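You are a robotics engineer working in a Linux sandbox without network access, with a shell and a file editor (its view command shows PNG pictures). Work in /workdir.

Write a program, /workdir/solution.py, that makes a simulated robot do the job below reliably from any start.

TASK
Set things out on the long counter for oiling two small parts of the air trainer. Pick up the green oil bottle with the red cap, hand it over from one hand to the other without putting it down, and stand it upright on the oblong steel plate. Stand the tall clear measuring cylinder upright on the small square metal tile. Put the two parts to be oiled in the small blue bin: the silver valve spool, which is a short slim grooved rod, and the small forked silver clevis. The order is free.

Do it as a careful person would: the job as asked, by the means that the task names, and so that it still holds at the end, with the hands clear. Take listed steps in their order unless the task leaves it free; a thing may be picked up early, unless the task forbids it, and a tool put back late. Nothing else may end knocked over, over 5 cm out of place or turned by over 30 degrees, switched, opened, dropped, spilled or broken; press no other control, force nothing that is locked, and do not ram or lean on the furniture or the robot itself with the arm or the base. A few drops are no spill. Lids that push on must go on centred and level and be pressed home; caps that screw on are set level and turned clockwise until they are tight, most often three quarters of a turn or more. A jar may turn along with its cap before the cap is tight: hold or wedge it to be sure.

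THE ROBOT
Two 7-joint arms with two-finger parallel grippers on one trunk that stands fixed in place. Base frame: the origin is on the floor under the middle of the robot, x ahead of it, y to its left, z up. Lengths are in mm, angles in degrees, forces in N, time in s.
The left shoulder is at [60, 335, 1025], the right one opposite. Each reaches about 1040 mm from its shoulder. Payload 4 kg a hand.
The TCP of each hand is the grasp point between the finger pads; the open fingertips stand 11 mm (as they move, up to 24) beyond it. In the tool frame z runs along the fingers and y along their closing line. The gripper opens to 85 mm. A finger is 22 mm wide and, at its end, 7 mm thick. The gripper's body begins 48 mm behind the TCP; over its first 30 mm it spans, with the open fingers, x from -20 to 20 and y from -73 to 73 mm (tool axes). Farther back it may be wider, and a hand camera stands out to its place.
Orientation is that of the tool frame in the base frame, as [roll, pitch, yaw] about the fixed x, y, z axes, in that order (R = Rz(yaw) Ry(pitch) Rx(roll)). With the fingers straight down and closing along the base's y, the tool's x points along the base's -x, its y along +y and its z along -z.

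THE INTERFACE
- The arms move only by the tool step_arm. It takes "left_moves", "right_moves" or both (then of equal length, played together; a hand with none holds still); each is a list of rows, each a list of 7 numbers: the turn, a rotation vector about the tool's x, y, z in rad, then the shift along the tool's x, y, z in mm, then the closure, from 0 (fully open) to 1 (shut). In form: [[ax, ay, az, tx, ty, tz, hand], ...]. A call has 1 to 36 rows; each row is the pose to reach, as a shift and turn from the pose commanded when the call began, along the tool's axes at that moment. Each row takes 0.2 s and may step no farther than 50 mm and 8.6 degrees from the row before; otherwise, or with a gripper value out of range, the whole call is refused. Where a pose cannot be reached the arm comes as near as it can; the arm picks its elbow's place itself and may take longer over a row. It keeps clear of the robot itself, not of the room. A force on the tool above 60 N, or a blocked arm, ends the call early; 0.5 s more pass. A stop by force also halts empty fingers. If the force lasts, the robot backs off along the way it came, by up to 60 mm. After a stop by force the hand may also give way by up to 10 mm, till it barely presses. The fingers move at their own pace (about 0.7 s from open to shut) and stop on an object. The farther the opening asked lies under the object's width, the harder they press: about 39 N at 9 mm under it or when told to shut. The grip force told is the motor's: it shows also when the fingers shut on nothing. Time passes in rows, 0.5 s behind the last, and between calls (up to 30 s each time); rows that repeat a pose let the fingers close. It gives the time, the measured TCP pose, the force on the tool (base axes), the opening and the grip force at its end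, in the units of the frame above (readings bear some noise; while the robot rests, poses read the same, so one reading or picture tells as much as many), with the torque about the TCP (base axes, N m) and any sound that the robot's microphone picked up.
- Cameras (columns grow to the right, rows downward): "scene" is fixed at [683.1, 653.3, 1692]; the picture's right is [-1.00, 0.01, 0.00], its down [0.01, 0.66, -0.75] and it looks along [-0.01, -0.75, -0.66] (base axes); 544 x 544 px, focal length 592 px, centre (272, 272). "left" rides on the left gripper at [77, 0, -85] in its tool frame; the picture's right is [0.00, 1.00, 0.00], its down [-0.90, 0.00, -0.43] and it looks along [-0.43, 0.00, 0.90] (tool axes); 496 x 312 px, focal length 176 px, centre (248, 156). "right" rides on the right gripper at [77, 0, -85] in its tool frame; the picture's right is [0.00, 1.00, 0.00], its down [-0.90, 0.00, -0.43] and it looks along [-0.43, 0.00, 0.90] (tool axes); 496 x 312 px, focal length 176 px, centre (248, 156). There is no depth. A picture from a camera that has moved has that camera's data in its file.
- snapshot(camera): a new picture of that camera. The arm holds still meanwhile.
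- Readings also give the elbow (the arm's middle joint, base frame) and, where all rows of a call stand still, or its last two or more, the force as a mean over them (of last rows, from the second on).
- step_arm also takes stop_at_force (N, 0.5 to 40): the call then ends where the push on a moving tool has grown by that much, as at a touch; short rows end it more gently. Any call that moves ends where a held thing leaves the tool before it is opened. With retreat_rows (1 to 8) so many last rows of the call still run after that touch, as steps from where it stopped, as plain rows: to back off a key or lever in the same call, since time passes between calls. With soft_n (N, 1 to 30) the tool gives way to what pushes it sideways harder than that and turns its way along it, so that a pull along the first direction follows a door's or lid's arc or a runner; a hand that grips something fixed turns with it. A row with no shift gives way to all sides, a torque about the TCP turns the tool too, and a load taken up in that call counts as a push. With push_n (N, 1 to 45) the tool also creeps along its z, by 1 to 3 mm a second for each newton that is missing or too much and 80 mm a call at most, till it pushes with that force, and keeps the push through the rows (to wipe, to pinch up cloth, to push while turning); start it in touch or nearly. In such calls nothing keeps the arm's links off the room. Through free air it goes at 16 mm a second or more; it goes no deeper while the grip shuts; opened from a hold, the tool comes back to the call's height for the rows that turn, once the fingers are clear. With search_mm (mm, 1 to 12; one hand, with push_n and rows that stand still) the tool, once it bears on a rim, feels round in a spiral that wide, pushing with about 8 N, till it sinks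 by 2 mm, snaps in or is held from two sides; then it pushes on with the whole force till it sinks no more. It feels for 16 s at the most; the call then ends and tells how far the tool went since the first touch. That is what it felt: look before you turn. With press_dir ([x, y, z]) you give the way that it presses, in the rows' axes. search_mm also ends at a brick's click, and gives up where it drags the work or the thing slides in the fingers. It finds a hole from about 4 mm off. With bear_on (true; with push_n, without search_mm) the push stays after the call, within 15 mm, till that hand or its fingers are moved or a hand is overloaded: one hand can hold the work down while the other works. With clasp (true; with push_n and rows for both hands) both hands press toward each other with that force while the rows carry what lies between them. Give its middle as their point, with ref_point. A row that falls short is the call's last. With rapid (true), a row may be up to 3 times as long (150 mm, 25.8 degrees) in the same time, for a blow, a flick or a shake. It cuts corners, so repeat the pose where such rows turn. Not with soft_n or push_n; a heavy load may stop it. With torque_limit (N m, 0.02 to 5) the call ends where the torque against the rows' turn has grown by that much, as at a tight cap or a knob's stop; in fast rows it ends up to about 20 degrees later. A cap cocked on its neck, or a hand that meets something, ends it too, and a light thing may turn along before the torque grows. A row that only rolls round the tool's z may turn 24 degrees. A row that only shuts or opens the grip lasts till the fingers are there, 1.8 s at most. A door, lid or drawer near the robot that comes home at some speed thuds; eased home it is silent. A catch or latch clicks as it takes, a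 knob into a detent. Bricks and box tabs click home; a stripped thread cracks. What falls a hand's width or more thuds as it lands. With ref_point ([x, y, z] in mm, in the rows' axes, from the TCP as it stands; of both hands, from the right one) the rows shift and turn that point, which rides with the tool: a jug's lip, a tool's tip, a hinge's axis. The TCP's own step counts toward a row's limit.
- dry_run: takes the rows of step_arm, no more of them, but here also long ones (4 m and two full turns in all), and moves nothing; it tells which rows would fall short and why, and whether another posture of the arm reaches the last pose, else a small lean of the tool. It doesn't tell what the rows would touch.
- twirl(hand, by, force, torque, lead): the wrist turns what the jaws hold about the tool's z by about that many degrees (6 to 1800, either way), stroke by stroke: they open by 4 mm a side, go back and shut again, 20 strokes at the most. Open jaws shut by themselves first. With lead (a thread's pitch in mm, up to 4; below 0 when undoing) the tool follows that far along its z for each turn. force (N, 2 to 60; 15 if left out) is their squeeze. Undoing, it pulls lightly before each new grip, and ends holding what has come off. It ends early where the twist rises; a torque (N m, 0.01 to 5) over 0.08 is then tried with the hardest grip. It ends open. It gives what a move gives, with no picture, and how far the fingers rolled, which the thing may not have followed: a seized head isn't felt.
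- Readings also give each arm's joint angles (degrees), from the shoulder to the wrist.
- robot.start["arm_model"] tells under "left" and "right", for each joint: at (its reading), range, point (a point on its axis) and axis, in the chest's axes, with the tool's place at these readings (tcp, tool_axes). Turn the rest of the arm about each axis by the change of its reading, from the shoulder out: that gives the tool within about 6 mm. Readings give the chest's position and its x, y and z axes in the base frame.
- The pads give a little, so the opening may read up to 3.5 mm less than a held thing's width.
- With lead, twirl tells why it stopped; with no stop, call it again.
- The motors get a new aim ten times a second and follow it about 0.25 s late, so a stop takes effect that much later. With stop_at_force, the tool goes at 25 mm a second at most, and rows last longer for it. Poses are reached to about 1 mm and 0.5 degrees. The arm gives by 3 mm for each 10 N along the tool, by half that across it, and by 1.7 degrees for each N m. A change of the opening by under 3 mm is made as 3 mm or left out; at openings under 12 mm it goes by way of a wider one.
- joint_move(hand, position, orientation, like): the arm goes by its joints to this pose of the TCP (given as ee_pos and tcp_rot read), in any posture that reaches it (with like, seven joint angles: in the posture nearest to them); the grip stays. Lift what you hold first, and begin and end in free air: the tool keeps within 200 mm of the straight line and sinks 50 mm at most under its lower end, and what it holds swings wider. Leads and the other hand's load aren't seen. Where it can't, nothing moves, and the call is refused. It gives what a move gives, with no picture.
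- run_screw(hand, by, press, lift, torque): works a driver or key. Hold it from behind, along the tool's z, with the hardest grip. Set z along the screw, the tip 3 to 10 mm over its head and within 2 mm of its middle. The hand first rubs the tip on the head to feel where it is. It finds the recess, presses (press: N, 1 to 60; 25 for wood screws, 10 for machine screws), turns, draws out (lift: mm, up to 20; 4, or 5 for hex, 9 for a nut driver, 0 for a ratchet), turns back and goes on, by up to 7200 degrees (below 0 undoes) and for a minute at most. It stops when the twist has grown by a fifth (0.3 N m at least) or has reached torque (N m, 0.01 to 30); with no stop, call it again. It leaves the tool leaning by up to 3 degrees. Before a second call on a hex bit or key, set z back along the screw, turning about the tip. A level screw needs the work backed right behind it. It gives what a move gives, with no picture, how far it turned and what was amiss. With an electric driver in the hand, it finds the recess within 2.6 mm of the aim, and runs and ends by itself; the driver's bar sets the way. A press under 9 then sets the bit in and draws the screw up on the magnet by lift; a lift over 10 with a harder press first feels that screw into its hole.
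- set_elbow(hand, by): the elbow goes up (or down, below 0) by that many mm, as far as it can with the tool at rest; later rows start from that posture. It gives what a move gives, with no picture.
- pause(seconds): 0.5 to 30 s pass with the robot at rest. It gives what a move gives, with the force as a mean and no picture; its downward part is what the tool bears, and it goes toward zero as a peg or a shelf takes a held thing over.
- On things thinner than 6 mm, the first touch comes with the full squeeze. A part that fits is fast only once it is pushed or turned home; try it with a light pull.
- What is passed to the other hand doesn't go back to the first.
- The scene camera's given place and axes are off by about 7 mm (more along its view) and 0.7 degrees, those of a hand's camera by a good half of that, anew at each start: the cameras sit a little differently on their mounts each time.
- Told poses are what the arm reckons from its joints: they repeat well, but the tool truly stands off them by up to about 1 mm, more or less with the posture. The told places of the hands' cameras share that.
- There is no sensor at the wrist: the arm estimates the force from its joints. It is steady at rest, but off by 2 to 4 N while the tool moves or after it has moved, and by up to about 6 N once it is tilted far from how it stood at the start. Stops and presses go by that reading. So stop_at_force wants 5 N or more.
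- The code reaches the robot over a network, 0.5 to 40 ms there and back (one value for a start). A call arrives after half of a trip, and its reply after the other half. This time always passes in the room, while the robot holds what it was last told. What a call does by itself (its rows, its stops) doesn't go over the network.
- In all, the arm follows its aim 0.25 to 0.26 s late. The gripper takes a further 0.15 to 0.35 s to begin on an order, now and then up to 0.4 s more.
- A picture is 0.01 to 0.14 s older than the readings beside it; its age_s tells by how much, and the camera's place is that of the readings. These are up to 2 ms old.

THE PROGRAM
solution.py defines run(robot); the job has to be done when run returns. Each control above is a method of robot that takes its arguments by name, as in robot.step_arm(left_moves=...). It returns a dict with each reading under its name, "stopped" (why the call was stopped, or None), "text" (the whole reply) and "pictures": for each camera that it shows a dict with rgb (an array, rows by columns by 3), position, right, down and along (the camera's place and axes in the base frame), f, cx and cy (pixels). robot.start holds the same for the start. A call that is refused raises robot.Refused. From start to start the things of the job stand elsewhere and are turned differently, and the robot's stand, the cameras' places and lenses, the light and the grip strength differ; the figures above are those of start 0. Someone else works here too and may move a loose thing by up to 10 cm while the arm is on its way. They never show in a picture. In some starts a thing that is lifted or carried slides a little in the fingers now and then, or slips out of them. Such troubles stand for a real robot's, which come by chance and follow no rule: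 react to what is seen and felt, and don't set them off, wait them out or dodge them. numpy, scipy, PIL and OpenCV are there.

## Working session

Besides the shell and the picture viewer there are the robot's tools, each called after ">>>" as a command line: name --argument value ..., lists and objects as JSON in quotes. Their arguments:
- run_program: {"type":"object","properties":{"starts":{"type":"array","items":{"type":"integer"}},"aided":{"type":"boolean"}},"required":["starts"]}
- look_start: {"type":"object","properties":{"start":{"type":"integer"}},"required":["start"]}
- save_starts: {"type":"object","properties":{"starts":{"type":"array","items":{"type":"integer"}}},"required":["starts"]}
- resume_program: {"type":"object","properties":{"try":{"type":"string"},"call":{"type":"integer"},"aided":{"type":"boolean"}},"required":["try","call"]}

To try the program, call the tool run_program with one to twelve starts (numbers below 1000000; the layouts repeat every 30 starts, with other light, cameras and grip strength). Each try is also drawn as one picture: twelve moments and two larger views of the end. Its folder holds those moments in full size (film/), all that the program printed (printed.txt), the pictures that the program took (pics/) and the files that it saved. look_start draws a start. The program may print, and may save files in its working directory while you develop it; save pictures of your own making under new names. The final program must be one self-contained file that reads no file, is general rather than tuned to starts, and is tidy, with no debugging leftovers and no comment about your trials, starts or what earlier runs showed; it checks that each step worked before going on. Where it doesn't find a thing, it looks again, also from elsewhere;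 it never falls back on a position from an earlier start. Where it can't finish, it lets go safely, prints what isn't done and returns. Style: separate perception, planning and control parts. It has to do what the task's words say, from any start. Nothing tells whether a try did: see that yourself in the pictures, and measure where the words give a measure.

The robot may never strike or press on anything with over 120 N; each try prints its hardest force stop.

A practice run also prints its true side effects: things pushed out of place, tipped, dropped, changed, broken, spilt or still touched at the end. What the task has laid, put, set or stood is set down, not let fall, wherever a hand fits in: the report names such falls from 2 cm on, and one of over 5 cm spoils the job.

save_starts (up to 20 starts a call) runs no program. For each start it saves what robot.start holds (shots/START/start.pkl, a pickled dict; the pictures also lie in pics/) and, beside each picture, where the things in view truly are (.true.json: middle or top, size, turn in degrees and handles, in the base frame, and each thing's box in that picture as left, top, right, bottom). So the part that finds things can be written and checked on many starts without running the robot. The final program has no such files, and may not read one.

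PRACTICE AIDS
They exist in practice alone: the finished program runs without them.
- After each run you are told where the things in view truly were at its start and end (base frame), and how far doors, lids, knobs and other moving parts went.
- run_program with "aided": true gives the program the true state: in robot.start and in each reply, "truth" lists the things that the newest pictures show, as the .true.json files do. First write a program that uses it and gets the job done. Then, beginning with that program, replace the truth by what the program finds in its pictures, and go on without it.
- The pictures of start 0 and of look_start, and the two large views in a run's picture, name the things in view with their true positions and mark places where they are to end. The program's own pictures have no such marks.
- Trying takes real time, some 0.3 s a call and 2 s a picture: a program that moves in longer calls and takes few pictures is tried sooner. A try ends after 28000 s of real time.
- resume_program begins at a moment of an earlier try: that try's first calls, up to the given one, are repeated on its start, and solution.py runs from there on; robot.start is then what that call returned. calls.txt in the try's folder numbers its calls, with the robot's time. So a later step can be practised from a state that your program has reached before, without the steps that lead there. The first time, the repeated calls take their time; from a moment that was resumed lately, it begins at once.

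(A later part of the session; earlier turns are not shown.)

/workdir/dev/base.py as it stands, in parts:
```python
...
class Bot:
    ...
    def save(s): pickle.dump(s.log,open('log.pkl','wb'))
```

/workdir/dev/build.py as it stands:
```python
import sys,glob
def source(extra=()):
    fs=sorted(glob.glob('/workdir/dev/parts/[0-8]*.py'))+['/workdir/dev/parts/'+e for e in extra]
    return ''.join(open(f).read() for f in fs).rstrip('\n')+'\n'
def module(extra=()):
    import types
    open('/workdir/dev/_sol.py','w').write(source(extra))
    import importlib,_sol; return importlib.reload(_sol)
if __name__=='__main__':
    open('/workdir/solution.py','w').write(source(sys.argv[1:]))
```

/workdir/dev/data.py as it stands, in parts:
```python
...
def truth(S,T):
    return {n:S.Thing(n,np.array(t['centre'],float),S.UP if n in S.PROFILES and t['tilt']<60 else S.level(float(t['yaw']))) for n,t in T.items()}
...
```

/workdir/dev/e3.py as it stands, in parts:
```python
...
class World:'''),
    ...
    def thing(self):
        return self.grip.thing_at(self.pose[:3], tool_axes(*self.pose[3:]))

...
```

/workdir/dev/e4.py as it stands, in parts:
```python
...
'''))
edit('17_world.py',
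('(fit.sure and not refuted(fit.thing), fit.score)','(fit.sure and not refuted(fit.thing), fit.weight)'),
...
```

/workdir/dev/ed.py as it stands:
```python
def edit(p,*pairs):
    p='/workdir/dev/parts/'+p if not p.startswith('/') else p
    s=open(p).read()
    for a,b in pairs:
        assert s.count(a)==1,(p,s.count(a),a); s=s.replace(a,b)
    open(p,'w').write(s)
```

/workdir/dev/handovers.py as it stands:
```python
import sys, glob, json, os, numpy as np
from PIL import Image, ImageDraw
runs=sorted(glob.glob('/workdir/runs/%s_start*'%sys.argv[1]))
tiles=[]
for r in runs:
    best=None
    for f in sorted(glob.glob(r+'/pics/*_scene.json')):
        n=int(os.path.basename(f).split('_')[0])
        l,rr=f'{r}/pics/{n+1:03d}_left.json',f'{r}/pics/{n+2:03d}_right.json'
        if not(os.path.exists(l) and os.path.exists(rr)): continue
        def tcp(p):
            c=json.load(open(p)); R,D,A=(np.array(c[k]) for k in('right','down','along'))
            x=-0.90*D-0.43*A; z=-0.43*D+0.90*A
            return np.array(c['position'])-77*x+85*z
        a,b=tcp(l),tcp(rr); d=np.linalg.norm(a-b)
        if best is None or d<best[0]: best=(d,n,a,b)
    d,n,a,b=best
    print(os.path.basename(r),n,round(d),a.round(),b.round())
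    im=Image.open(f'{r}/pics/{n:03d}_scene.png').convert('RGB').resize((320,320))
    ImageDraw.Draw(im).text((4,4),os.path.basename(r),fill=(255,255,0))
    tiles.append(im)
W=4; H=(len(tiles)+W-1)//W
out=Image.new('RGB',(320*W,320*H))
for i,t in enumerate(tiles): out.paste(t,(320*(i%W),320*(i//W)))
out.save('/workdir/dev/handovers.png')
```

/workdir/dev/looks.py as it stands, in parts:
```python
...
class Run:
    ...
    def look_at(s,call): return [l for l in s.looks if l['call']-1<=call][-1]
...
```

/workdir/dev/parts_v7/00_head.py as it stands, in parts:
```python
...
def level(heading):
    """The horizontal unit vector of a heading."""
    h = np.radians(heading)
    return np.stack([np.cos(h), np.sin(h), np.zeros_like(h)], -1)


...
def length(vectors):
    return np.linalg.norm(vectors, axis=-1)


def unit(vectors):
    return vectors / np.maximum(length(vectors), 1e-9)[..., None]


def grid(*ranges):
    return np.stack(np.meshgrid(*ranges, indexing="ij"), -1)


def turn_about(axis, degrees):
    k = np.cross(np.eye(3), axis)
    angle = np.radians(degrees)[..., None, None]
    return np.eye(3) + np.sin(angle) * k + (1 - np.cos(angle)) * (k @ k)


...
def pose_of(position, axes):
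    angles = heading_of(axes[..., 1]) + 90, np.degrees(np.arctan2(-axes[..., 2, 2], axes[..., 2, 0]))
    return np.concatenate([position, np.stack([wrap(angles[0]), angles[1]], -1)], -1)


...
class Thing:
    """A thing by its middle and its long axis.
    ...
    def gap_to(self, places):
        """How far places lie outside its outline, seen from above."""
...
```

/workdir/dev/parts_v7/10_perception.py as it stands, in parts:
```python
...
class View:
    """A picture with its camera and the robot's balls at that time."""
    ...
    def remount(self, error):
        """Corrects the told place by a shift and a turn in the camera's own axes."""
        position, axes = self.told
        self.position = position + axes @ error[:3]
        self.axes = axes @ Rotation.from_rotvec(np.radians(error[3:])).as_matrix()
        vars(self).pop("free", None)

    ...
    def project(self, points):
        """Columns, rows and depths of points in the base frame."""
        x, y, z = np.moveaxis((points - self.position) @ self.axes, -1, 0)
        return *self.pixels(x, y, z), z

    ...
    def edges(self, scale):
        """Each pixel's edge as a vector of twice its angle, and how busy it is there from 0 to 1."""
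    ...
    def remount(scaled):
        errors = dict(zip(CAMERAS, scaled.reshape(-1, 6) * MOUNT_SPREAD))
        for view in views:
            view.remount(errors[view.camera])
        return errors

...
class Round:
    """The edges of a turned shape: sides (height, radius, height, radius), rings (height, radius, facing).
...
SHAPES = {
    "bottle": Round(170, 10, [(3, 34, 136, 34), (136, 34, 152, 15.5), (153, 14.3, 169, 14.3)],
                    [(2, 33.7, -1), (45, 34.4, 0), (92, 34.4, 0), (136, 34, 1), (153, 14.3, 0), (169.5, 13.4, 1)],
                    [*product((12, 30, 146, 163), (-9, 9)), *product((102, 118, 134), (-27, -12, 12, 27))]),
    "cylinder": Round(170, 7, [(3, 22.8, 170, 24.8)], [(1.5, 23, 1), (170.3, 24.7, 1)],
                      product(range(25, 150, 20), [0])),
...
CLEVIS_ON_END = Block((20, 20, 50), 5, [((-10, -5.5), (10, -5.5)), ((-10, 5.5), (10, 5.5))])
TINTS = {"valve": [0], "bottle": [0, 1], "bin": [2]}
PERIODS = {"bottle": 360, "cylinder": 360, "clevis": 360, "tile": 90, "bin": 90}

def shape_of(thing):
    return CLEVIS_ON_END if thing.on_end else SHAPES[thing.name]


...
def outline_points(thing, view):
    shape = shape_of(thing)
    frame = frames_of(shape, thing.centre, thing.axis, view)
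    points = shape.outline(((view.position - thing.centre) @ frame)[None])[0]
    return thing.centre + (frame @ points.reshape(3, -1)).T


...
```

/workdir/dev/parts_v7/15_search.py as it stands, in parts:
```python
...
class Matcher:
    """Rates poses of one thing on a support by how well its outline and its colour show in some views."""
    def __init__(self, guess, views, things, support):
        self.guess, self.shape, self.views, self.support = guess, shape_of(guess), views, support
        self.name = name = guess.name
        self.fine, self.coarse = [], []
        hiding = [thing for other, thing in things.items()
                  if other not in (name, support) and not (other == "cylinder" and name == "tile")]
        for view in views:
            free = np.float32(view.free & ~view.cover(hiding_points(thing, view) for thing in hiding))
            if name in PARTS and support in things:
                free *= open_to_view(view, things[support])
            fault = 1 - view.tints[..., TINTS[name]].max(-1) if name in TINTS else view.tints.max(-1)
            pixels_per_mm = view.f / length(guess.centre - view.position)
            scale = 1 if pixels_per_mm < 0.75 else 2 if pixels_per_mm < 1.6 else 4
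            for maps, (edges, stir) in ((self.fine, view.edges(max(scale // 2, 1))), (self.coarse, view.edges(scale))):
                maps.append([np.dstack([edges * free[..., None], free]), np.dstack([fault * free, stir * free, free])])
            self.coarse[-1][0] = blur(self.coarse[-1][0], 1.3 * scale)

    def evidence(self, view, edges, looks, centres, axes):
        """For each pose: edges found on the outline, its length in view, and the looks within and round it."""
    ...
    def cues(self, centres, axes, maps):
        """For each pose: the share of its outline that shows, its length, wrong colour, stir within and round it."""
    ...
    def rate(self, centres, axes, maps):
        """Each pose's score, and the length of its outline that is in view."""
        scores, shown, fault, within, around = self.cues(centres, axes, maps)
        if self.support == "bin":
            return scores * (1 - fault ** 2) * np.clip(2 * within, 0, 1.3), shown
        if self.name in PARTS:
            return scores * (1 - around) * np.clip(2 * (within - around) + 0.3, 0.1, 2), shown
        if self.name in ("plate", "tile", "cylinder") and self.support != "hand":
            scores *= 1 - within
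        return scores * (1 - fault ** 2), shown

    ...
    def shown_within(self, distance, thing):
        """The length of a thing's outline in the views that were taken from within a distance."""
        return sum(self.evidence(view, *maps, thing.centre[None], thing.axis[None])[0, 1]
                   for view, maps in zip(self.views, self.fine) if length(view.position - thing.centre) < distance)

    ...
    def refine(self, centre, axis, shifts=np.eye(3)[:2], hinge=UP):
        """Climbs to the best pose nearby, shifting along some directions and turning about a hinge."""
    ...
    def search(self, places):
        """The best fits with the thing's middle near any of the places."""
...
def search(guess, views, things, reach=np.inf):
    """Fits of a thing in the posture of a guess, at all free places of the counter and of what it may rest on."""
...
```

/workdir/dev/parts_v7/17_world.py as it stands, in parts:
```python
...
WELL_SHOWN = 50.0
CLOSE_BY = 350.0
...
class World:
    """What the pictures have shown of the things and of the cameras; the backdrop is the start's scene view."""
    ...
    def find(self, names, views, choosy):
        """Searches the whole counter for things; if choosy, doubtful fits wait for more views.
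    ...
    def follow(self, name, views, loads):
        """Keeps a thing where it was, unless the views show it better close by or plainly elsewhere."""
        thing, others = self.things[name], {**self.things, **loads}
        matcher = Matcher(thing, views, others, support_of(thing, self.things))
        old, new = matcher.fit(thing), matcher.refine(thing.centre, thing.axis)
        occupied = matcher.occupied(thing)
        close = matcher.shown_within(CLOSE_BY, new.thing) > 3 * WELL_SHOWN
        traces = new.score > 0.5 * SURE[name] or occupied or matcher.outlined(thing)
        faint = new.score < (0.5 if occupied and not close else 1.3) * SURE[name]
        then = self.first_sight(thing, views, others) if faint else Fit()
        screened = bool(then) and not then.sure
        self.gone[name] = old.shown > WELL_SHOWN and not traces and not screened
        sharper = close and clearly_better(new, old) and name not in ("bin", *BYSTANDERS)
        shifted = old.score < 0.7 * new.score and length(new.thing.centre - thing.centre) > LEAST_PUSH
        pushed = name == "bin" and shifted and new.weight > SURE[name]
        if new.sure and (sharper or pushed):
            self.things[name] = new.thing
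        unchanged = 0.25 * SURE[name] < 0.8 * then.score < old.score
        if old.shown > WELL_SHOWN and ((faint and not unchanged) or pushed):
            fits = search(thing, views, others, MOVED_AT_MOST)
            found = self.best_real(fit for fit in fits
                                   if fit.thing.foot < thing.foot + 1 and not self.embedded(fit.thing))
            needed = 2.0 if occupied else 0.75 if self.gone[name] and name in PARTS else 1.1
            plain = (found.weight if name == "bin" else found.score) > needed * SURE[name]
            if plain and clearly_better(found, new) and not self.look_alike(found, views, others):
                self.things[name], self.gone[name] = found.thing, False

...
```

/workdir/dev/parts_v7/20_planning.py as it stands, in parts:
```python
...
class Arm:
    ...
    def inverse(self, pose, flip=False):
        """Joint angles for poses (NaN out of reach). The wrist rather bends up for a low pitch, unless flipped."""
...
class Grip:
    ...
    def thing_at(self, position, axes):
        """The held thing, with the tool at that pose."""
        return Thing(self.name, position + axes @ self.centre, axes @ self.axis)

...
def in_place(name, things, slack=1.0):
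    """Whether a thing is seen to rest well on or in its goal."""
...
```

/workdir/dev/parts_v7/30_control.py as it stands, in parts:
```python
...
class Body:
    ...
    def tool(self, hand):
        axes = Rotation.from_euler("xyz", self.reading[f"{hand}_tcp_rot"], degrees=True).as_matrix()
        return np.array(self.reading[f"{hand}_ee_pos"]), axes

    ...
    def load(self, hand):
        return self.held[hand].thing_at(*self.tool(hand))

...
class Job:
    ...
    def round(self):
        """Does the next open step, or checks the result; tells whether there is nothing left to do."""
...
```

```bash
cd /workdir/dev; export OMP_NUM_THREADS=1 OPENBLAS_NUM_THREADS=1; cat > plain_run.py <<'E'
"""views of an unlogged run, rebuilt from its pictures (mounts and arms from a logged run of the same start)"""
import json,glob,os,numpy as np,looks
from PIL import Image
class Plain:
    def __init__(s,S,run,logged): s.S=S; s.dir='/workdir/runs/'+run; s.R=looks.Run(S,logged)
    def pic(s,n,cam):
        p=f'{s.dir}/pics/{n:03d}_{cam}'; d=json.load(open(p+'.json')); d['rgb']=np.array(Image.open(p+'.png').convert('RGB')); return d
    def balls(s,hand,d,opening):
        S=s.S; R,D,A=(np.array(d[k]) for k in('right','down','along')); x=S.unit(-0.9026*D-0.4305*A); z=S.unit(-0.4305*D+0.9026*A)
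        pos=np.array(d['position'])-77*x+85*z; axes=np.stack([x,np.cross(z,x),z],1); pose=S.pose_of(pos,axes); arm=s.R.arms[hand]
        return np.vstack(arm.balls(arm.inverse(pose),opening))
    def view(s,cam,d,balls):
        v=s.S.View(cam,d,balls); v.remount(s.R.mounts[cam]); return v
    def look(s,n,opening=85):
        ds={c:s.pic(n+i,c) for i,c in enumerate(('scene','left','right'))}
        b=np.vstack([s.balls(h,ds[h],opening if h=='left' else 85) for h in ('left','right')])
        return [s.view(c,d,b) for c,d in ds.items()]
    def single(s,n,cam):
        d=s.pic(n,cam); return s.view(cam,d,s.balls(cam,d,85))
E
cat > t_wall.py <<'E'
import build,plain_run,numpy as np,cv2
from PIL import Image
S=build.module(); P=plain_run.Plain(S,'060_start275','061_start275')
things=P.R.things(P.R.looks[-1],'after')
things['bin']=S.Thing('bin',np.array([629,130,925.]),S.level(178.)); things['clevis']=S.Thing('clevis',np.array([634,144,913.]),S.level(-136.)); del things['spool']
true=S.Thing('spool',np.array([629,84.5,911.]),S.level(-1.))
sets={'395':P.look(395,76),'443':P.look(443),'602':P.look(602),'survey1':[P.single(n,'left') for n in (401,403,406,408)]+[P.single(n,'right') for n in (411,413,415,417)]}
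sets['survey2']=sets['survey1']+[P.single(n,'left') for n in (420,422,424,427)]
base=S.SHAPES['spool']
shapes={'base':base}
for r in (3,4,5): shapes['slim%d'%r]=S.Round(70,4,[(0,r,70,r)],[(0,r,-1),(70,r,1)],S.product(range(4,70,9),[0]))
for k,views in sets.items():
    for sn,sh in shapes.items():
        S.SHAPES['spool']=sh
        m=S.Matcher(true,views,things,'bin'); f=m.refine(true.centre,true.axis)
        c=[float(x[0]) for x in m.cues(f.thing.centre[None],f.thing.axis[None],m.fine)]
        fits=S.search(true,views,things,100); b=max(fits,key=lambda f:f.weight)
        print(k,sn,'at truth %.2f w%.2f'%(f.score,f.weight),np.round(c,2),(f.thing.centre-true.centre).round(1),'| best %.2f w%.2f'%(b.score,b.weight),(b.thing.centre-true.centre).round(0))
S.SHAPES['spool']=base
v=sets['395'][1]; im=cv2.resize(np.uint8(v.rgb),None,fx=5,fy=5,interpolation=cv2.INTER_CUBIC)
c,r,_=v.project(S.outline_points(true,v))
im2=im.copy()
for a,b in zip(c,r): cv2.circle(im2,(int((a+.5)*5),int((b+.5)*5)),1,(255,255,0),-1)
Image.fromarray(np.hstack([im[350:1050,850:1650],im2[350:1050,850:1650]])).save('m0.png')
E
python3 t_wall.py
```

```text
395 base at truth 0.08 w0.03 [  0.1 219.3   0.4   0.9   0.3] [0.  1.9 0. ] | best 0.11 w0.05 [-2. -6.  0.]
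395 slim3 at truth 0.83 w0.24 [  0.6 122.9   0.    0.9   0.3] [-0.4 -1.1  0. ] | best 0.83 w0.24 [-0. -1.  0.]
395 slim4 at truth 0.65 w0.19 [  0.5 126.2   0.    0.9   0.3] [-0.4 -1.1  0. ] | best 0.65 w0.19 [-0. -1.  0.]
395 slim5 at truth 0.49 w0.15 [  0.4 128.8   0.    0.9   0.3] [-0.6 -4.5  0. ] | best 0.57 w0.17 [0. 2. 0.]
443 base at truth 0.10 w0.03 [  0.1 114.8   0.2   0.9   0.3] [2.1 0.4 0. ] | best 0.12 w0.04 [27. -7.  0.]
443 slim3 at truth 0.58 w0.09 [ 0.5 57.1  0.   0.8  0.3] [ 0.5 -2.9  0. ] | best 0.58 w0.09 [ 0. -3.  0.]
443 slim4 at truth 0.59 w0.10 [ 0.5 60.7  0.   0.8  0.3] [ 0.9 -2.5  0. ] | best 0.55 w0.11 [ 9. -2.  0.]
443 slim5 at truth 0.50 w0.09 [ 0.4 64.5  0.   0.8  0.3] [ 1.5 -1.9  0. ] | best 0.48 w0.10 [10. -2.  0.]
602 base at truth 0.06 w0.02 [  0.1 116.2   0.6   0.9   0.6] [ 8.1 -2.5  0. ] | best 0.08 w0.02 [-69.   7.  -3.]
602 slim3 at truth 0.32 w0.05 [ 0.3 56.1  0.4  0.9  0.4] [ 0.  -2.9  0. ] | best 0.18 w0.07 [-30. -52.  -3.]
602 slim4 at truth 0.37 w0.06 [ 0.3 59.1  0.4  0.9  0.4] [-1.  -2.5  0. ] | best 0.17 w0.06 [-31. -50.  -3.]
602 slim5 at truth 0.36 w0.06 [ 0.3 61.8  0.4  0.9  0.4] [-1.4 -2.5  0. ] | best 0.17 w0.07 [-30. -49.  -3.]
survey1 base at truth 0.13 w0.07 [  0.1 386.8   0.3   0.9   0.4] [-1.5 -2.9  0. ] | best 0.13 w0.07 [-2. -3.  0.]
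survey1 slim3 at truth 0.60 w0.25 [  0.5 212.8   0.3   0.9   0.5] [-0.4 -0.1  0. ] | best 0.60 w0.25 [-0. -0.  0.]
survey1 slim4 at truth 0.70 w0.30 [  0.6 218.    0.3   0.9   0.5] [-0.6 -0.5  0. ] | best 0.70 w0.30 [-1. -0.  0.]
survey1 slim5 at truth 0.67 w0.29 [  0.6 226.6   0.3   0.9   0.5] [-0.6 -0.9  0. ] | best 0.67 w0.29 [-0. -1.  0.]
survey2 base at truth 0.11 w0.08 [  0.1 744.3   0.3   0.9   0.4] [-2.  -2.1  0. ] | best 0.11 w0.08 [-2. -2.  0.]
survey2 slim3 at truth 0.74 w0.42 [  0.6 393.    0.3   0.9   0.5] [ 0.  -1.5  0. ] | best 0.74 w0.42 [ 0. -2.  0.]
survey2 slim4 at truth 0.79 w0.46 [  0.7 411.3   0.3   0.9   0.5] [ 0.  -1.5  0. ] | best 0.79 w0.46 [ 0. -2.  0.]
survey2 slim5 at truth 0.70 w0.41 [  0.6 429.4   0.3   0.9   0.4] [-0.8 -1.1  0. ] | best 0.70 w0.41 [-0. -1.  0.]
```

View /workdir/dev/m0.png

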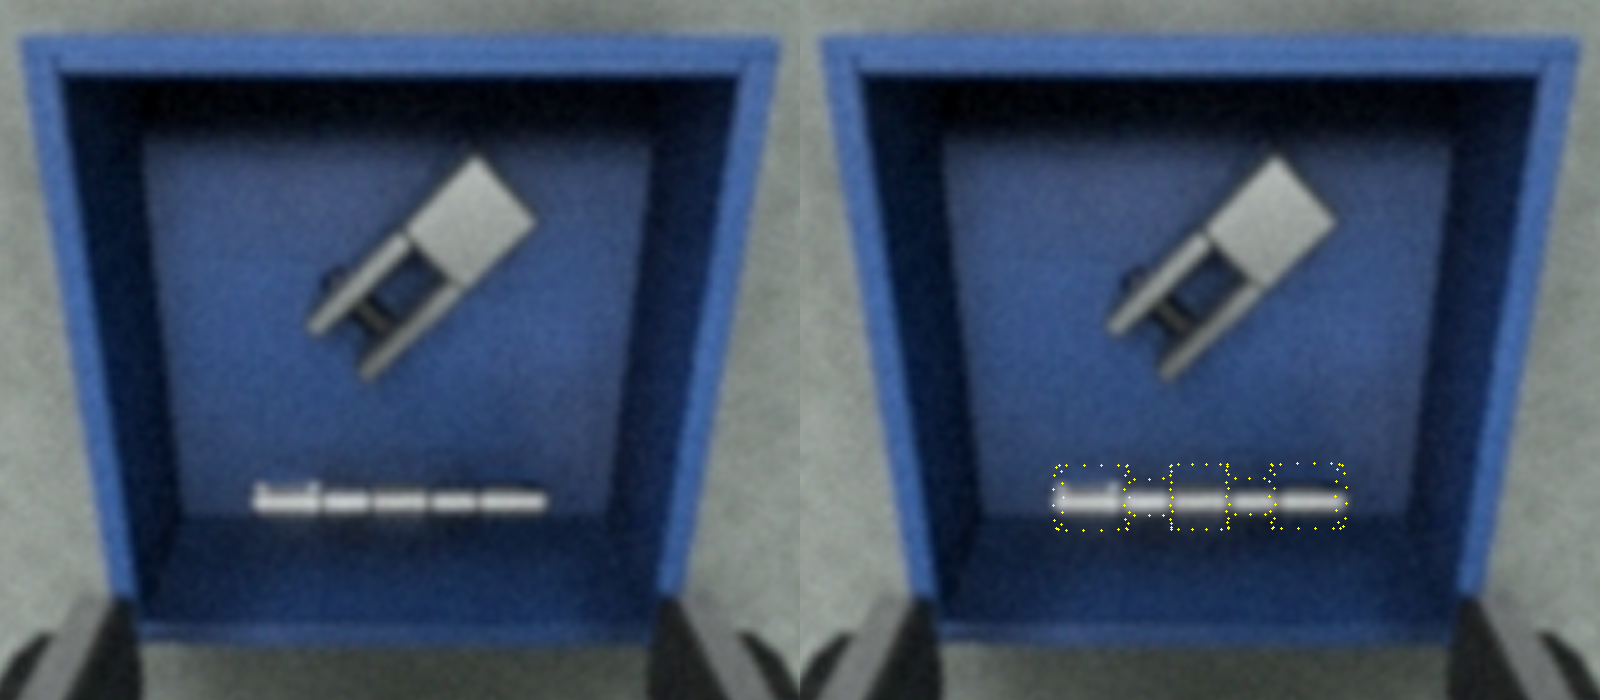

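```bash
cd /workdir/dev; export OMP_NUM_THREADS=1 OPENBLAS_NUM_THREADS=1; cat > t_slim.py <<'E'
import build,looks,glob,numpy as np,pickle,sys,time
S=build.module()
base=S.SHAPES['spool']
shapes={'base':base,'slim':S.Round(70,4,[(0,4,70,4)],[(0,4,-1),(70,4,1)],S.product(range(4,70,9),[0]))}
runs=[p.split('/')[-2] for p in sorted(glob.glob('/workdir/runs/05[679]_*/looks.pkl')+glob.glob('/workdir/runs/0[23][0789]_start1[1-9]?/looks.pkl'))][::-1]
out=[]; t0=time.time()
def best(views,things,tag,run,call,true):
    b=things['bin']; pl=S.grid(np.arange(-56,57,4.),np.arange(-56,57,4.),[0]).reshape(-1,3)@S.turn_about(S.UP,-b.yaw)+b.centre; pl[:,2]=911
    row=dict(run=run,call=call,tag=tag,clevis='clevis' in things and S.in_place('clevis',things))
    for sn,sh in shapes.items():
        S.SHAPES['spool']=sh
        m=S.Matcher(S.Thing('spool',pl.mean(0),S.level(0.)),views,things,'bin'); f=max(m.search(pl),key=lambda f:f.weight,default=None)
        if f: row[sn]=(f.score,f.weight,[float(x[0]) for x in m.cues(f.thing.centre[None],f.thing.axis[None],m.fine)],float(S.length(f.thing.centre-true)),f.thing.centre,f.thing.axis)
    out.append(row)
for run in runs:
    if time.time()-t0>420: break
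    R=looks.Run(S,run)
    first=R.looks[0]; things=R.things(first); things.pop('spool',None)
    snaps=[c for c in range(1,first['call']-3) if R.L[c][0]=='snapshot']
    if 'bin' in things: best([R.view(c) for c in snaps],things,'survey',run,0,np.zeros(3))
    prev=None
    for lk in R.looks:
        held={g[0] for g in lk['held'].values()}
        rel=prev and (prev-held)&set(S.PARTS); prev=held
        if not (rel or lk is R.looks[-1]): continue
        T=R.truth(lk['call']-1,1000); things=R.things(lk,'after'); things.pop('spool',None)
        if 'bin' not in things or 'spool' not in T: continue
        if 'spool' in (rel or ()) and 'spool' not in R.truth(lk['call']-1,4): continue
        inbin=T['bin'].gap_to(T['spool'].centre)<0 and T['spool'].centre[2]<945
        best(R.views(lk),things,('in' if inbin else 'out')+('_close' if rel else '_far'),run,lk['call'],T['spool'].centre)
pickle.dump(out,open('slim.pkl','wb'))
for tag in sorted({r['tag'] for r in out}):
    rows=[r for r in out if r['tag']==tag]
    for sn in shapes:
        sc=np.array([r[sn][0] if sn in r else 0 for r in rows]); w=np.array([r[sn][1] if sn in r else 0 for r in rows]); ok=np.mean([sn in r and r[sn][3]<8 for r in rows])
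        print(tag,len(rows),sn,'score',np.percentile(sc,[0,5,25,50,75,95,100]).round(2).tolist(),'weight',np.percentile(w,[0,5,50,95,100]).round(2).tolist(),'at truth %.2f'%ok)
E
python3 t_slim.py
```

```text
in_close 82 base score [0.09, 0.11, 0.23, 0.28, 0.32, 0.41, 0.45] weight [0.04, 0.06, 0.14, 0.21, 0.25] at truth 0.98
in_close 82 slim score [0.36, 0.45, 0.53, 0.56, 0.63, 0.72, 0.76] weight [0.11, 0.17, 0.21, 0.3, 0.33] at truth 0.99
in_far 81 base score [0.05, 0.06, 0.11, 0.13, 0.17, 0.23, 0.27] weight [0.01, 0.02, 0.05, 0.12, 0.13] at truth 0.72
in_far 81 slim score [0.06, 0.15, 0.25, 0.36, 0.45, 0.59, 0.69] weight [0.01, 0.02, 0.09, 0.2, 0.25] at truth 0.83
out_close 96 base score [0.02, 0.03, 0.05, 0.07, 0.1, 0.17, 0.21] weight [0.0, 0.01, 0.02, 0.04, 0.07] at truth 0.00
out_close 96 slim score [0.05, 0.06, 0.1, 0.15, 0.19, 0.3, 0.48] weight [0.01, 0.01, 0.03, 0.07, 0.13] at truth 0.00
survey 81 base score [0.0, 0.0, 0.0, 0.02, 0.06, 0.13, 0.18] weight [0.0, 0.0, 0.0, 0.03, 0.08] at truth 0.00
survey 81 slim score [0.02, 0.03, 0.03, 0.06, 0.14, 0.25, 0.48] weight [0.01, 0.01, 0.02, 0.09, 0.13] at truth 0.00
```

```bash
cd /workdir/dev; export OMP_NUM_THREADS=1 OPENBLAS_NUM_THREADS=1; cat > t_slim2.py <<'E'
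import pickle,numpy as np,build,looks,cv2
from PIL import Image,ImageDraw
S=build.module(); out=pickle.load(open('slim.pkl','rb'))
gh=sorted([r for r in out if not r['tag'].startswith('in') and 'slim' in r],key=lambda r:-r['slim'][0])[:14]
for r in gh: print(r['run'],r['call'],r['tag'],r['clevis'],'%.2f w%.2f'%r['slim'][:2],np.round(r['slim'][2],2).tolist(),'base %.2f'%r['base'][0])
tr=sorted([r for r in out if r['tag']=='in_close'],key=lambda r:r['slim'][0])[:8]
for r in tr: print(r['run'],r['call'],r['tag'],r['clevis'],'%.2f w%.2f'%r['slim'][:2],np.round(r['slim'][2],2).tolist(),'d%.0f'%r['slim'][3],'base %.2f'%r['base'][0])
for tag in ('in_close','in_far'):
    c=np.array([r['slim'][2] for r in out if r['tag']==tag and r['slim'][3]<8]); print(tag,np.percentile(c,[0,5,25,50,75,95,100],axis=0).round(2))
tiles=[]
for r in gh[:12]:
    R=looks.Run(S,r['run'])
    views=R.views(R.look_at(r['call'])) if r['call'] else [R.view(c) for c in range(1,R.looks[0]['call']-3) if R.L[c][0]=='snapshot']
    t=S.Thing('spool',r['slim'][4],r['slim'][5]); things=R.things(R.look_at(r['call']) if r['call'] else R.looks[0],'after'); things.pop('spool',None)
    m=S.Matcher(t,views,things,'bin'); ev=[m.evidence(v,*mp,t.centre[None],t.axis[None])[0,0] for v,mp in zip(views,m.fine)]
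    v=views[int(np.argmax(ev))]; c,rr,d=v.project(t.centre+np.outer([-35,0,35],t.axis)); h=int(90*v.f/d[1]); k=150/h
    M=np.float32([[k,0,150-k*c[1]],[0,k,150-k*rr[1]]]); im=cv2.warpAffine(np.uint8(v.rgb),M,(300,300),flags=cv2.INTER_CUBIC)
    for i in (0,2): cv2.circle(im,(int(150+k*(c[i]-c[1])),int(150+k*(rr[i]-rr[1]))),3,(255,255,0),1)
    im=Image.fromarray(im); ImageDraw.Draw(im).text((3,3),f"{r['run']} {r['call']} {v.camera} {r['slim'][0]:.2f}",fill=(255,0,0)); tiles.append(np.array(im))
Image.fromarray(np.vstack([np.hstack(tiles[i:i+4]) for i in (0,4,8)])).save('m0.png')
E
python3 t_slim2.py
```

```text
028_start144 0 survey False 0.48 w0.13 [0.38, 105.88, 0.17, 0.66, 0.67] base 0.11
027_start113 264 out_close True 0.48 w0.12 [0.4, 99.68, 0.29, 0.74, 0.49] base 0.21
056_start611 189 out_close False 0.45 w0.13 [0.38, 115.37, 0.29, 0.72, 0.51] base 0.15
029_start122 290 out_close True 0.37 w0.09 [0.3, 93.62, 0.2, 0.81, 0.32] base 0.10
059_start632 401 out_close True 0.37 w0.08 [0.36, 89.27, 0.46, 0.66, 0.46] base 0.10
029_start122 0 survey False 0.35 w0.07 [0.27, 69.92, 0.14, 0.79, 0.4] base 0.08
030_start137 207 out_close True 0.34 w0.04 [0.41, 37.47, 0.49, 0.54, 0.23] base 0.18
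056_start611 0 survey False 0.31 w0.07 [0.27, 90.73, 0.24, 0.61, 0.37] base 0.08
059_start625 242 out_close True 0.28 w0.03 [0.36, 36.15, 0.4, 0.47, 0.34] base 0.14
059_start623 321 out_close False 0.27 w0.03 [0.23, 31.4, 0.25, 0.67, 0.67] base 0.07Traceback (most recent call last):
  File "/workdir/dev/t_slim2.py", line 5, in <module>
    for r in gh: print(r['run'],r['call'],r['tag'],r['clevis'],'%.2f w%.2f'%r['slim'][:2],np.round(r['slim'][2],2).tolist(),'base %.2f'%r['base'][0])
                                                                                                                                        ~^^^^^^^^
KeyError: 'base'
```

View /workdir/dev/m0.png

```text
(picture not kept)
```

```bash
cd /workdir/dev; export OMP_NUM_THREADS=1 OPENBLAS_NUM_THREADS=1; sed -i "s/r\['base'\]\[0\]/r.get('base',[0])[0]/g" t_slim2.py; python3 t_slim2.py
```

```text
028_start144 0 survey False 0.48 w0.13 [0.38, 105.88, 0.17, 0.66, 0.67] base 0.11
027_start113 264 out_close True 0.48 w0.12 [0.4, 99.68, 0.29, 0.74, 0.49] base 0.21
056_start611 189 out_close False 0.45 w0.13 [0.38, 115.37, 0.29, 0.72, 0.51] base 0.15
029_start122 290 out_close True 0.37 w0.09 [0.3, 93.62, 0.2, 0.81, 0.32] base 0.10
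059_start632 401 out_close True 0.37 w0.08 [0.36, 89.27, 0.46, 0.66, 0.46] base 0.10
029_start122 0 survey False 0.35 w0.07 [0.27, 69.92, 0.14, 0.79, 0.4] base 0.08
030_start137 207 out_close True 0.34 w0.04 [0.41, 37.47, 0.49, 0.54, 0.23] base 0.18
056_start611 0 survey False 0.31 w0.07 [0.27, 90.73, 0.24, 0.61, 0.37] base 0.08
059_start625 242 out_close True 0.28 w0.03 [0.36, 36.15, 0.4, 0.47, 0.34] base 0.14
059_start623 321 out_close False 0.27 w0.03 [0.23, 31.4, 0.25, 0.67, 0.67] base 0.07
059_start632 0 survey False 0.27 w0.03 [0.35, 35.09, 0.55, 0.56, 0.63] base 0.00
029_start130 226 out_close True 0.26 w0.06 [0.29, 91.51, 0.54, 0.78, 0.37] base 0.12
028_start147 0 survey False 0.25 w0.07 [0.28, 107.94, 0.49, 0.59, 0.71] base 0.07
027_start111 269 out_close True 0.25 w0.04 [0.29, 63.23, 0.56, 0.62, 0.39] base 0.09
029_start125 316 in_close True 0.36 w0.12 [0.36, 153.68, 0.49, 0.86, 0.73] d10 base 0.40
027_start110 351 in_close True 0.42 w0.20 [0.4, 257.8, 0.42, 0.95, 0.44] d2 base 0.30
059_start626 326 in_close True 0.43 w0.15 [0.37, 159.12, 0.33, 0.89, 0.6] d2 base 0.30
030_start172 346 in_close True 0.44 w0.19 [0.35, 217.28, 0.17, 0.96, 0.52] d3 base 0.32
057_start613 399 in_close True 0.45 w0.20 [0.36, 233.32, 0.18, 0.96, 0.62] d3 base 0.16
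056_start601 292 in_close True 0.46 w0.19 [0.38, 218.21, 0.28, 0.93, 0.53] d5 base 0.22
028_start147 297 in_close True 0.46 w0.20 [0.38, 226.6, 0.27, 0.91, 0.56] d2 base 0.37
057_start622 346 in_close True 0.47 w0.18 [0.37, 196.1, 0.16, 0.93, 0.63] d1 base 0.34
in_close [[  0.3  78.    0.    0.7   0.2]
 [  0.4 134.4   0.    0.9   0.3]
 [  0.4 158.8   0.1   0.9   0.4]
 [  0.4 193.    0.1   0.9   0.5]
 [  0.5 217.3   0.2   0.9   0.6]
 [  0.6 253.8   0.3   0.9   0.6]
 [  0.6 286.5   0.4   1.    0.7]]
in_far [[  0.1  30.6   0.    0.8   0.3]
 [  0.2  51.3   0.1   0.8   0.4]
 [  0.3  78.2   0.2   0.9   0.5]
 [  0.3 120.3   0.3   0.9   0.6]
 [  0.4 143.4   0.5   0.9   0.7]
 [  0.5 166.8   0.6   0.9   0.8]
 [  0.6 174.5   0.7   1.    0.8]]
```

View /workdir/dev/m0.png

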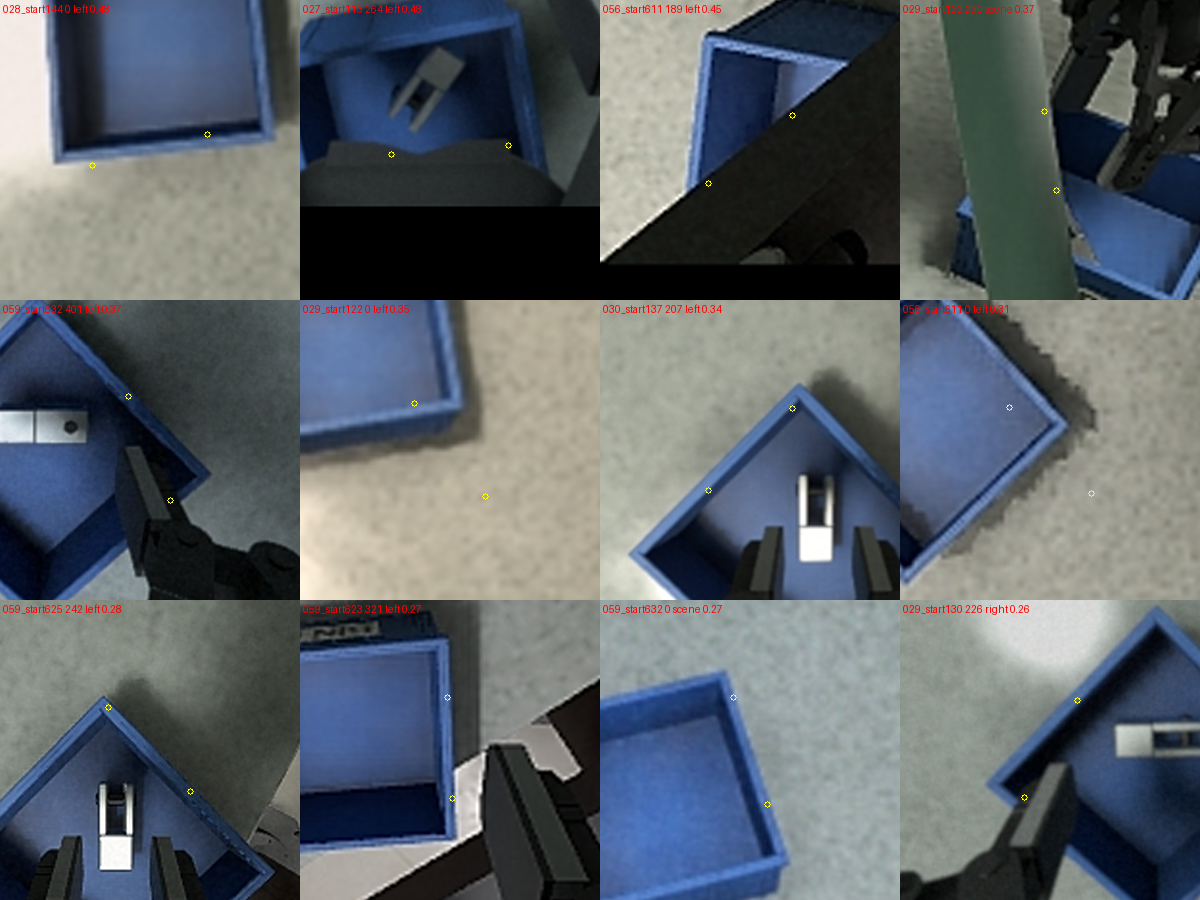

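```bash
cd /workdir/dev; export OMP_NUM_THREADS=1 OPENBLAS_NUM_THREADS=1; cat ed.py; python3 - <<'E'
from ed import edit
edit('parts/10_perception.py','''TINTS = {"valve"''','''SPOOL_GLEAM = Round(70, 4, [(0, 4, 70, 4)], [(0, 4, -1), (70, 4, 1)], product(range(4, 70, 9), [0]))
TINTS = {"valve"''')
edit('parts/10_perception.py','''def shape_of(thing):
    return''','''def shape_of(thing, support=None):
    """A thing's edges. In the bin the spool's flanks mirror the blue, which leaves only the gleam along its middle."""
    if thing.name == "spool" and support == "bin":
        return SPOOL_GLEAM
    return''')
edit('parts/15_search.py','shape_of(guess), views, support','shape_of(guess, support), views, support')
edit('parts/15_search.py','''            return scores * (1 - fault ** 2) * np.clip(2 * within, 0, 1.3), shown''','''            filled = within ** 4 if self.shape is SPOOL_GLEAM else np.clip(2 * within, 0, 1.3)
            return scores * (1 - fault ** 2) * filled, shown''')
E
diff -r parts parts_v7
```

```text
def edit(p,*pairs):
    p='/workdir/dev/parts/'+p if not p.startswith('/') else p
    s=open(p).read()
    for a,b in pairs:
        assert s.count(a)==1,(p,s.count(a),a); s=s.replace(a,b)
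    open(p,'w').write(s)Traceback (most recent call last):
  File "<stdin>", line 2, in <module>
  File "/workdir/dev/ed.py", line 3, in edit
    s=open(p).read()
      ~~~~^^^
FileNotFoundError: [Errno 2] No such file or directory: '/workdir/dev/parts/parts/10_perception.py'
```

```bash
cd /workdir/dev; export OMP_NUM_THREADS=1 OPENBLAS_NUM_THREADS=1; python3 - <<'E'
from ed import edit
edit('10_perception.py',('''TINTS = {"valve"''','''SPOOL_GLEAM = Round(70, 4, [(0, 4, 70, 4)], [(0, 4, -1), (70, 4, 1)], product(range(4, 70, 9), [0]))
TINTS = {"valve"'''),('''def shape_of(thing):
    return''','''def shape_of(thing, support=None):
    """A thing's edges. In the bin the spool's flanks mirror the blue, which leaves only the gleam along its middle."""
    if thing.name == "spool" and support == "bin":
        return SPOOL_GLEAM
    return'''))
edit('15_search.py',('shape_of(guess), views, support','shape_of(guess, support), views, support'),('''            return scores * (1 - fault ** 2) * np.clip(2 * within, 0, 1.3), shown''','''            filled = within ** 4 if self.shape is SPOOL_GLEAM else np.clip(2 * within, 0, 1.3)
            return scores * (1 - fault ** 2) * filled, shown'''))
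E
diff -r parts parts_v7
python3 - <<'E'
s=open('t_slim.py').read()
s=s.replace("""shapes={'base':base,'slim':S.Round(70,4,[(0,4,70,4)],[(0,4,-1),(70,4,1)],S.product(range(4,70,9),[0]))}""",
"""core=list(S.product(range(4,70,9),[0]))
shapes={'slim':S.SPOOL_GLEAM,'rings':S.Round(70,4,[(0,4,70,4)],[(0,4,-1),(17,4,1),(28,4,-1),(42,4,1),(53,4,-1),(70,4,1)],core),'r35':S.Round(70,4,[(0,3.5,70,3.5)],[(0,6,-1),(70,6,1)],core)}""").replace("S.SHAPES['spool']=sh","S.SPOOL_GLEAM=sh").replace("slim.pkl","slim2.pkl")
open('t_slim3.py','w').write(s)
E
python3 t_slim3.py
```

```text
diff -r parts/10_perception.py parts_v7/10_perception.py
289d288
< SPOOL_GLEAM = Round(70, 4, [(0, 4, 70, 4)], [(0, 4, -1), (70, 4, 1)], product(range(4, 70, 9), [0]))
294,297c293
< def shape_of(thing, support=None):
<     """A thing's edges. In the bin the spool's flanks mirror the blue, which leaves only the gleam along its middle."""
<     if thing.name == "spool" and support == "bin":
<         return SPOOL_GLEAM
---
> def shape_of(thing):
diff -r parts/15_search.py parts_v7/15_search.py
46c46
<         self.guess, self.shape, self.views, self.support = guess, shape_of(guess, support), views, support
---
>         self.guess, self.shape, self.views, self.support = guess, shape_of(guess), views, support
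100,101c100
<             filled = within ** 4 if self.shape is SPOOL_GLEAM else np.clip(2 * within, 0, 1.3)
<             return scores * (1 - fault ** 2) * filled, shown
---
>             return scores * (1 - fault ** 2) * np.clip(2 * within, 0, 1.3), shown
in_close 82 slim score [0.14, 0.23, 0.27, 0.31, 0.35, 0.43, 0.47] weight [0.03, 0.09, 0.12, 0.18, 0.2] at truth 0.99
in_close 82 rings score [0.12, 0.17, 0.2, 0.23, 0.26, 0.31, 0.33] weight [0.03, 0.07, 0.1, 0.15, 0.16] at truth 1.00
in_close 82 r35 score [0.15, 0.24, 0.28, 0.31, 0.35, 0.41, 0.47] weight [0.04, 0.09, 0.12, 0.19, 0.2] at truth 0.99
in_far 81 slim score [0.03, 0.07, 0.13, 0.18, 0.25, 0.34, 0.4] weight [0.0, 0.01, 0.05, 0.12, 0.14] at truth 0.81
in_far 81 rings score [0.02, 0.04, 0.09, 0.12, 0.16, 0.24, 0.26] weight [0.0, 0.01, 0.04, 0.1, 0.11] at truth 0.73
in_far 81 r35 score [0.03, 0.07, 0.12, 0.18, 0.25, 0.34, 0.4] weight [0.0, 0.01, 0.05, 0.12, 0.15] at truth 0.84
out_close 96 slim score [0.01, 0.02, 0.02, 0.03, 0.04, 0.07, 0.13] weight [0.0, 0.0, 0.01, 0.02, 0.03] at truth 0.00
out_close 96 rings score [0.0, 0.0, 0.01, 0.02, 0.03, 0.06, 0.13] weight [0.0, 0.0, 0.01, 0.02, 0.03] at truth 0.00
out_close 96 r35 score [0.01, 0.02, 0.02, 0.03, 0.04, 0.07, 0.17] weight [0.0, 0.0, 0.01, 0.02, 0.03] at truth 0.00
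survey 81 slim score [0.0, 0.0, 0.0, 0.02, 0.03, 0.06, 0.13] weight [0.0, 0.0, 0.0, 0.03, 0.04] at truth 0.00
survey 81 rings score [0.0, 0.0, 0.0, 0.0, 0.02, 0.04, 0.06] weight [0.0, 0.0, 0.0, 0.01, 0.02] at truth 0.00
survey 81 r35 score [0.0, 0.0, 0.0, 0.02, 0.03, 0.05, 0.12] weight [0.0, 0.0, 0.0, 0.02, 0.04] at truth 0.00
```

```bash
cd /workdir/dev; export OMP_NUM_THREADS=1 OPENBLAS_NUM_THREADS=1; cat > t_slim4.py <<'E'
import build,looks,glob,numpy as np,time,plain_run,final_v7 as O
N=build.module()
def world(S,R,things):
    W=S.World(S.View('scene',R.L[0][2]['pictures']['scene'],np.vstack([R.balls(0,h) for h in S.HANDS]))); W.backdrop.remount(R.mounts['scene']); W.mounts=R.mounts
    W.things=things; W.first_places={n:t.centre for n,t in R.things(R.looks[0]).items()}; return W
for S in (O,N):
    P=plain_run.Plain(S,'060_start275','061_start275'); things=P.R.things(P.R.looks[-1],'after')
    things['bin']=S.Thing('bin',np.array([629,130,925.]),S.level(178.)); things['clevis']=S.Thing('clevis',np.array([634,144,913.]),S.level(-136.)); things['spool']=S.Thing('spool',np.array([627,109,911.]),S.level(-1.))
    W=world(S,P.R,things)
    for n,o in ((395,76),(443,85),(602,85)):
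        W.follow('spool',P.look(n,o),{}); print(S.__name__,n,W.things['spool'].centre.round(0),W.gone)
    W.things.pop('spool'); W.find(['spool'],[P.single(n,'left') for n in (401,403,406,408)]+[P.single(n,'right') for n in (411,413,415,417)],True); print('  find',W.things.get('spool'))
runs=[p.split('/')[-2] for p in sorted(glob.glob('/workdir/runs/05[679]_*/looks.pkl')+glob.glob('/workdir/runs/0[23][0789]_start1[1-9]?/looks.pkl'))][::-1]
t0=time.time(); res={O:[],N:[]}
for run in runs:
    if time.time()-t0>480: print('cut at',run); break
    R=looks.Run(N,run); prev=set(); first=None
    for i,lk in enumerate(R.looks):
        held={g[0] for g in lk['held'].values()}
        if 'spool' in prev-held and 'spool' in lk['before'] and N.in_place('spool',R.things(lk)): first=i
        prev=held
    if first is None: continue
    seq=R.looks[first:first+1]+R.looks[first+1:][::-1][::5][::-1]; line=[]
    for S in (O,N):
        R.S=S; spool=R.things(seq[0])['spool']; errs=[]; gone=[]
        for lk in seq:
            W=world(S,R,{**R.things(lk,'after'),'spool':spool}); loads={g.name:g.thing_at(*R.tool(lk['call']-1,h)) for h,g in R.held(lk,'held_after').items()}
            W.follow('spool',R.views(lk),loads); spool=W.things['spool']; errs.append(int(S.length(spool.centre-R.truth(lk['call']-1,1000)['spool'].centre))); gone.append(W.gone['spool'])
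        res[S].append((errs[0],errs[-1],any(gone),S.in_place('spool',W.things))); line.append((errs,[int(g) for g in gone],bool(S.in_place('spool',W.things))))
    if any(max(e)>12 or any(g) or not p for e,g,p in line): print(run,line,flush=True)
for S,r in res.items():
    r=np.array(r,float); print(S.__name__,len(r),'first err',np.percentile(r[:,0],[50,75,90,100]),'last',np.percentile(r[:,1],[50,75,90,100]),'gone',r[:,2].sum(),'in place',r[:,3].sum())
E
python3 t_slim4.py
```

```text
final_v7 395 [627. 109. 911.] {'spool': True}
final_v7 443 [656.  78. 911.] {'spool': False}
final_v7 602 [656.  78. 911.] {'spool': False}
  find None
_sol 395 [628.  85. 911.] {'spool': False}
_sol 443 [628.  85. 911.] {'spool': False}
_sol 602 [628.  85. 911.] {'spool': False}
  find Thing(name='spool', centre=array([628.1,  83.5, 911. ]), axis=array([-1.,  0.,  0.]), on_end=False)
059_start628 [([16, 16], [0, 0], True), ([16, 16], [0, 0], True)]
028_start148 [([2, 2], [0, 0], True), ([13, 13], [0, 0], True)]
027_start111 [([2, 2], [0, 0], True), ([21, 2], [0, 0], True)]
final_v7 81 first err [ 1.  1.  3. 16.] last [ 1.  1.  3. 16.] gone 0.0 in place 81.0
_sol 81 first err [ 2.  4.  7. 21.] last [ 2.  4.  6. 16.] gone 0.0 in place 81.0
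```

```bash
cd /workdir/dev; export OMP_NUM_THREADS=1 OPENBLAS_NUM_THREADS=1; python3 - <<'E'
from ed import edit
edit('17_world.py',('''        close = matcher.shown_within(CLOSE_BY, new.thing) > 3 * WELL_SHOWN
''','''        close = matcher.shown_within(CLOSE_BY, new.thing) > (1.5 if matcher.shape is SPOOL_GLEAM else 3) * WELL_SHOWN
'''))
E
python3 t_slim4.py
```

```text
final_v7 395 [627. 109. 911.] {'spool': True}
final_v7 443 [656.  78. 911.] {'spool': False}
final_v7 602 [656.  78. 911.] {'spool': False}
  find None
_sol 395 [628.  85. 911.] {'spool': False}
_sol 443 [628.  85. 911.] {'spool': False}
_sol 602 [628.  85. 911.] {'spool': False}
  find Thing(name='spool', centre=array([628.1,  83.5, 911. ]), axis=array([-1.,  0.,  0.]), on_end=False)
059_start628 [([16, 16], [0, 0], True), ([0, 0], [0, 0], True)]
final_v7 81 first err [ 1.  1.  3. 16.] last [ 1.  1.  3. 16.] gone 0.0 in place 81.0
_sol 81 first err [2. 2. 3. 9.] last [2. 2. 3. 9.] gone 0.0 in place 81.0
```

```bash
cd /workdir/dev; export OMP_NUM_THREADS=1 OPENBLAS_NUM_THREADS=1; python3 build.py; python3 lint.py | head -6; cp ../solution.py final_v8.py; rm -rf parts_v8; cp -r parts parts_v8; awk 'length>120' ../solution.py; grep -c "truth" ../solution.py; diff final_v7.py final_v8.py; python3 handovers.py 060
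```

```text
2235 lines
unused def run
long function grasp 39
undefined set()
0 triple blanks
['# The things and the robot', 'SIZES = {  # in the order in which they are looked for, the plainest first', 'PROFILES = {  # (height, radius) of the two vessels', "# Perception: pictures and the cameras' true places", "# Perception: the things' outlines", '# Perception: finding things', '# Perception: keeping track of the things', '# Planning: the arms', "ARM_WEIGHTS = (18.2, 20.4, 11.1)  # the arm's weight as shared out to its elbow, wrist and TCP", '# Planning: free space and paths', "OVER_RIM = 2.0  # a part skims the bin's rim, so that it can't fall far into the bin", "FURNITURE = [(-10, 0, 0, 0, 0, 60, 0, 2000), (1100, -1330, 0, 500, 500, 0, 0, 2000)]  # the trunk, the counter's end", '# Planning: grips and the order of the work', "PART_GRIPS = (  # the fingers' play, shifts, gaps and leeway: roomy grips first, then those for tight places", '# Ways to take and to leave things', '# Whole transfers', '# The order', '# Control: the arms', '# Control: the job', '# Looking', '# Moving', '# Skills', '# The whole']
0
471a472
> SPOOL_GLEAM = Round(70, 4, [(0, 4, 70, 4)], [(0, 4, -1), (70, 4, 1)], product(range(4, 70, 9), [0]))
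476c477,480
< def shape_of(thing):
---
> def shape_of(thing, support=None):
>     """A thing's edges. In the bin the spool's flanks mirror the blue, which leaves only the gleam along its middle."""
>     if thing.name == "spool" and support == "bin":
>         return SPOOL_GLEAM
544c548
<         self.guess, self.shape, self.views, self.support = guess, shape_of(guess), views, support
---
>         self.guess, self.shape, self.views, self.support = guess, shape_of(guess, support), views, support
598c602,603
<             return scores * (1 - fault ** 2) * np.clip(2 * within, 0, 1.3), shown
---
>             filled = within ** 4 if self.shape is SPOOL_GLEAM else np.clip(2 * within, 0, 1.3)
>             return scores * (1 - fault ** 2) * filled, shown
816c821
<         close = matcher.shown_within(CLOSE_BY, new.thing) > 3 * WELL_SHOWN
---
>         close = matcher.shown_within(CLOSE_BY, new.thing) > (1.5 if matcher.shape is SPOOL_GLEAM else 3) * WELL_SHOWN
060_start270 80 54 [ 520. -360. 1039.] [ 506. -391.  996.]
060_start271 82 54 [ 699. -239. 1038.] [ 692. -272.  997.]
060_start272 165 53 [ 640. -179. 1039.] [ 632. -211.  998.]
060_start273 81 56 [ 579. -359. 1039.] [ 561. -389.  995.]
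060_start274 79 55 [ 580. -359. 1038.] [ 561. -388.  995.]
060_start275 78 54 [ 519. -180. 1038.] [ 522. -214.  996.]
060_start276 160 54 [ 580. -327.  997.] [ 580. -361. 1039.]
060_start277 72 56 [ 613. -277.  996.] [ 640. -301. 1039.]
060_start278 89 74 [ 617. -275. 1052.] [ 639. -300.  986.]
060_start279 193 53 [ 700. -240. 1038.] [ 692. -272.  996.]
```

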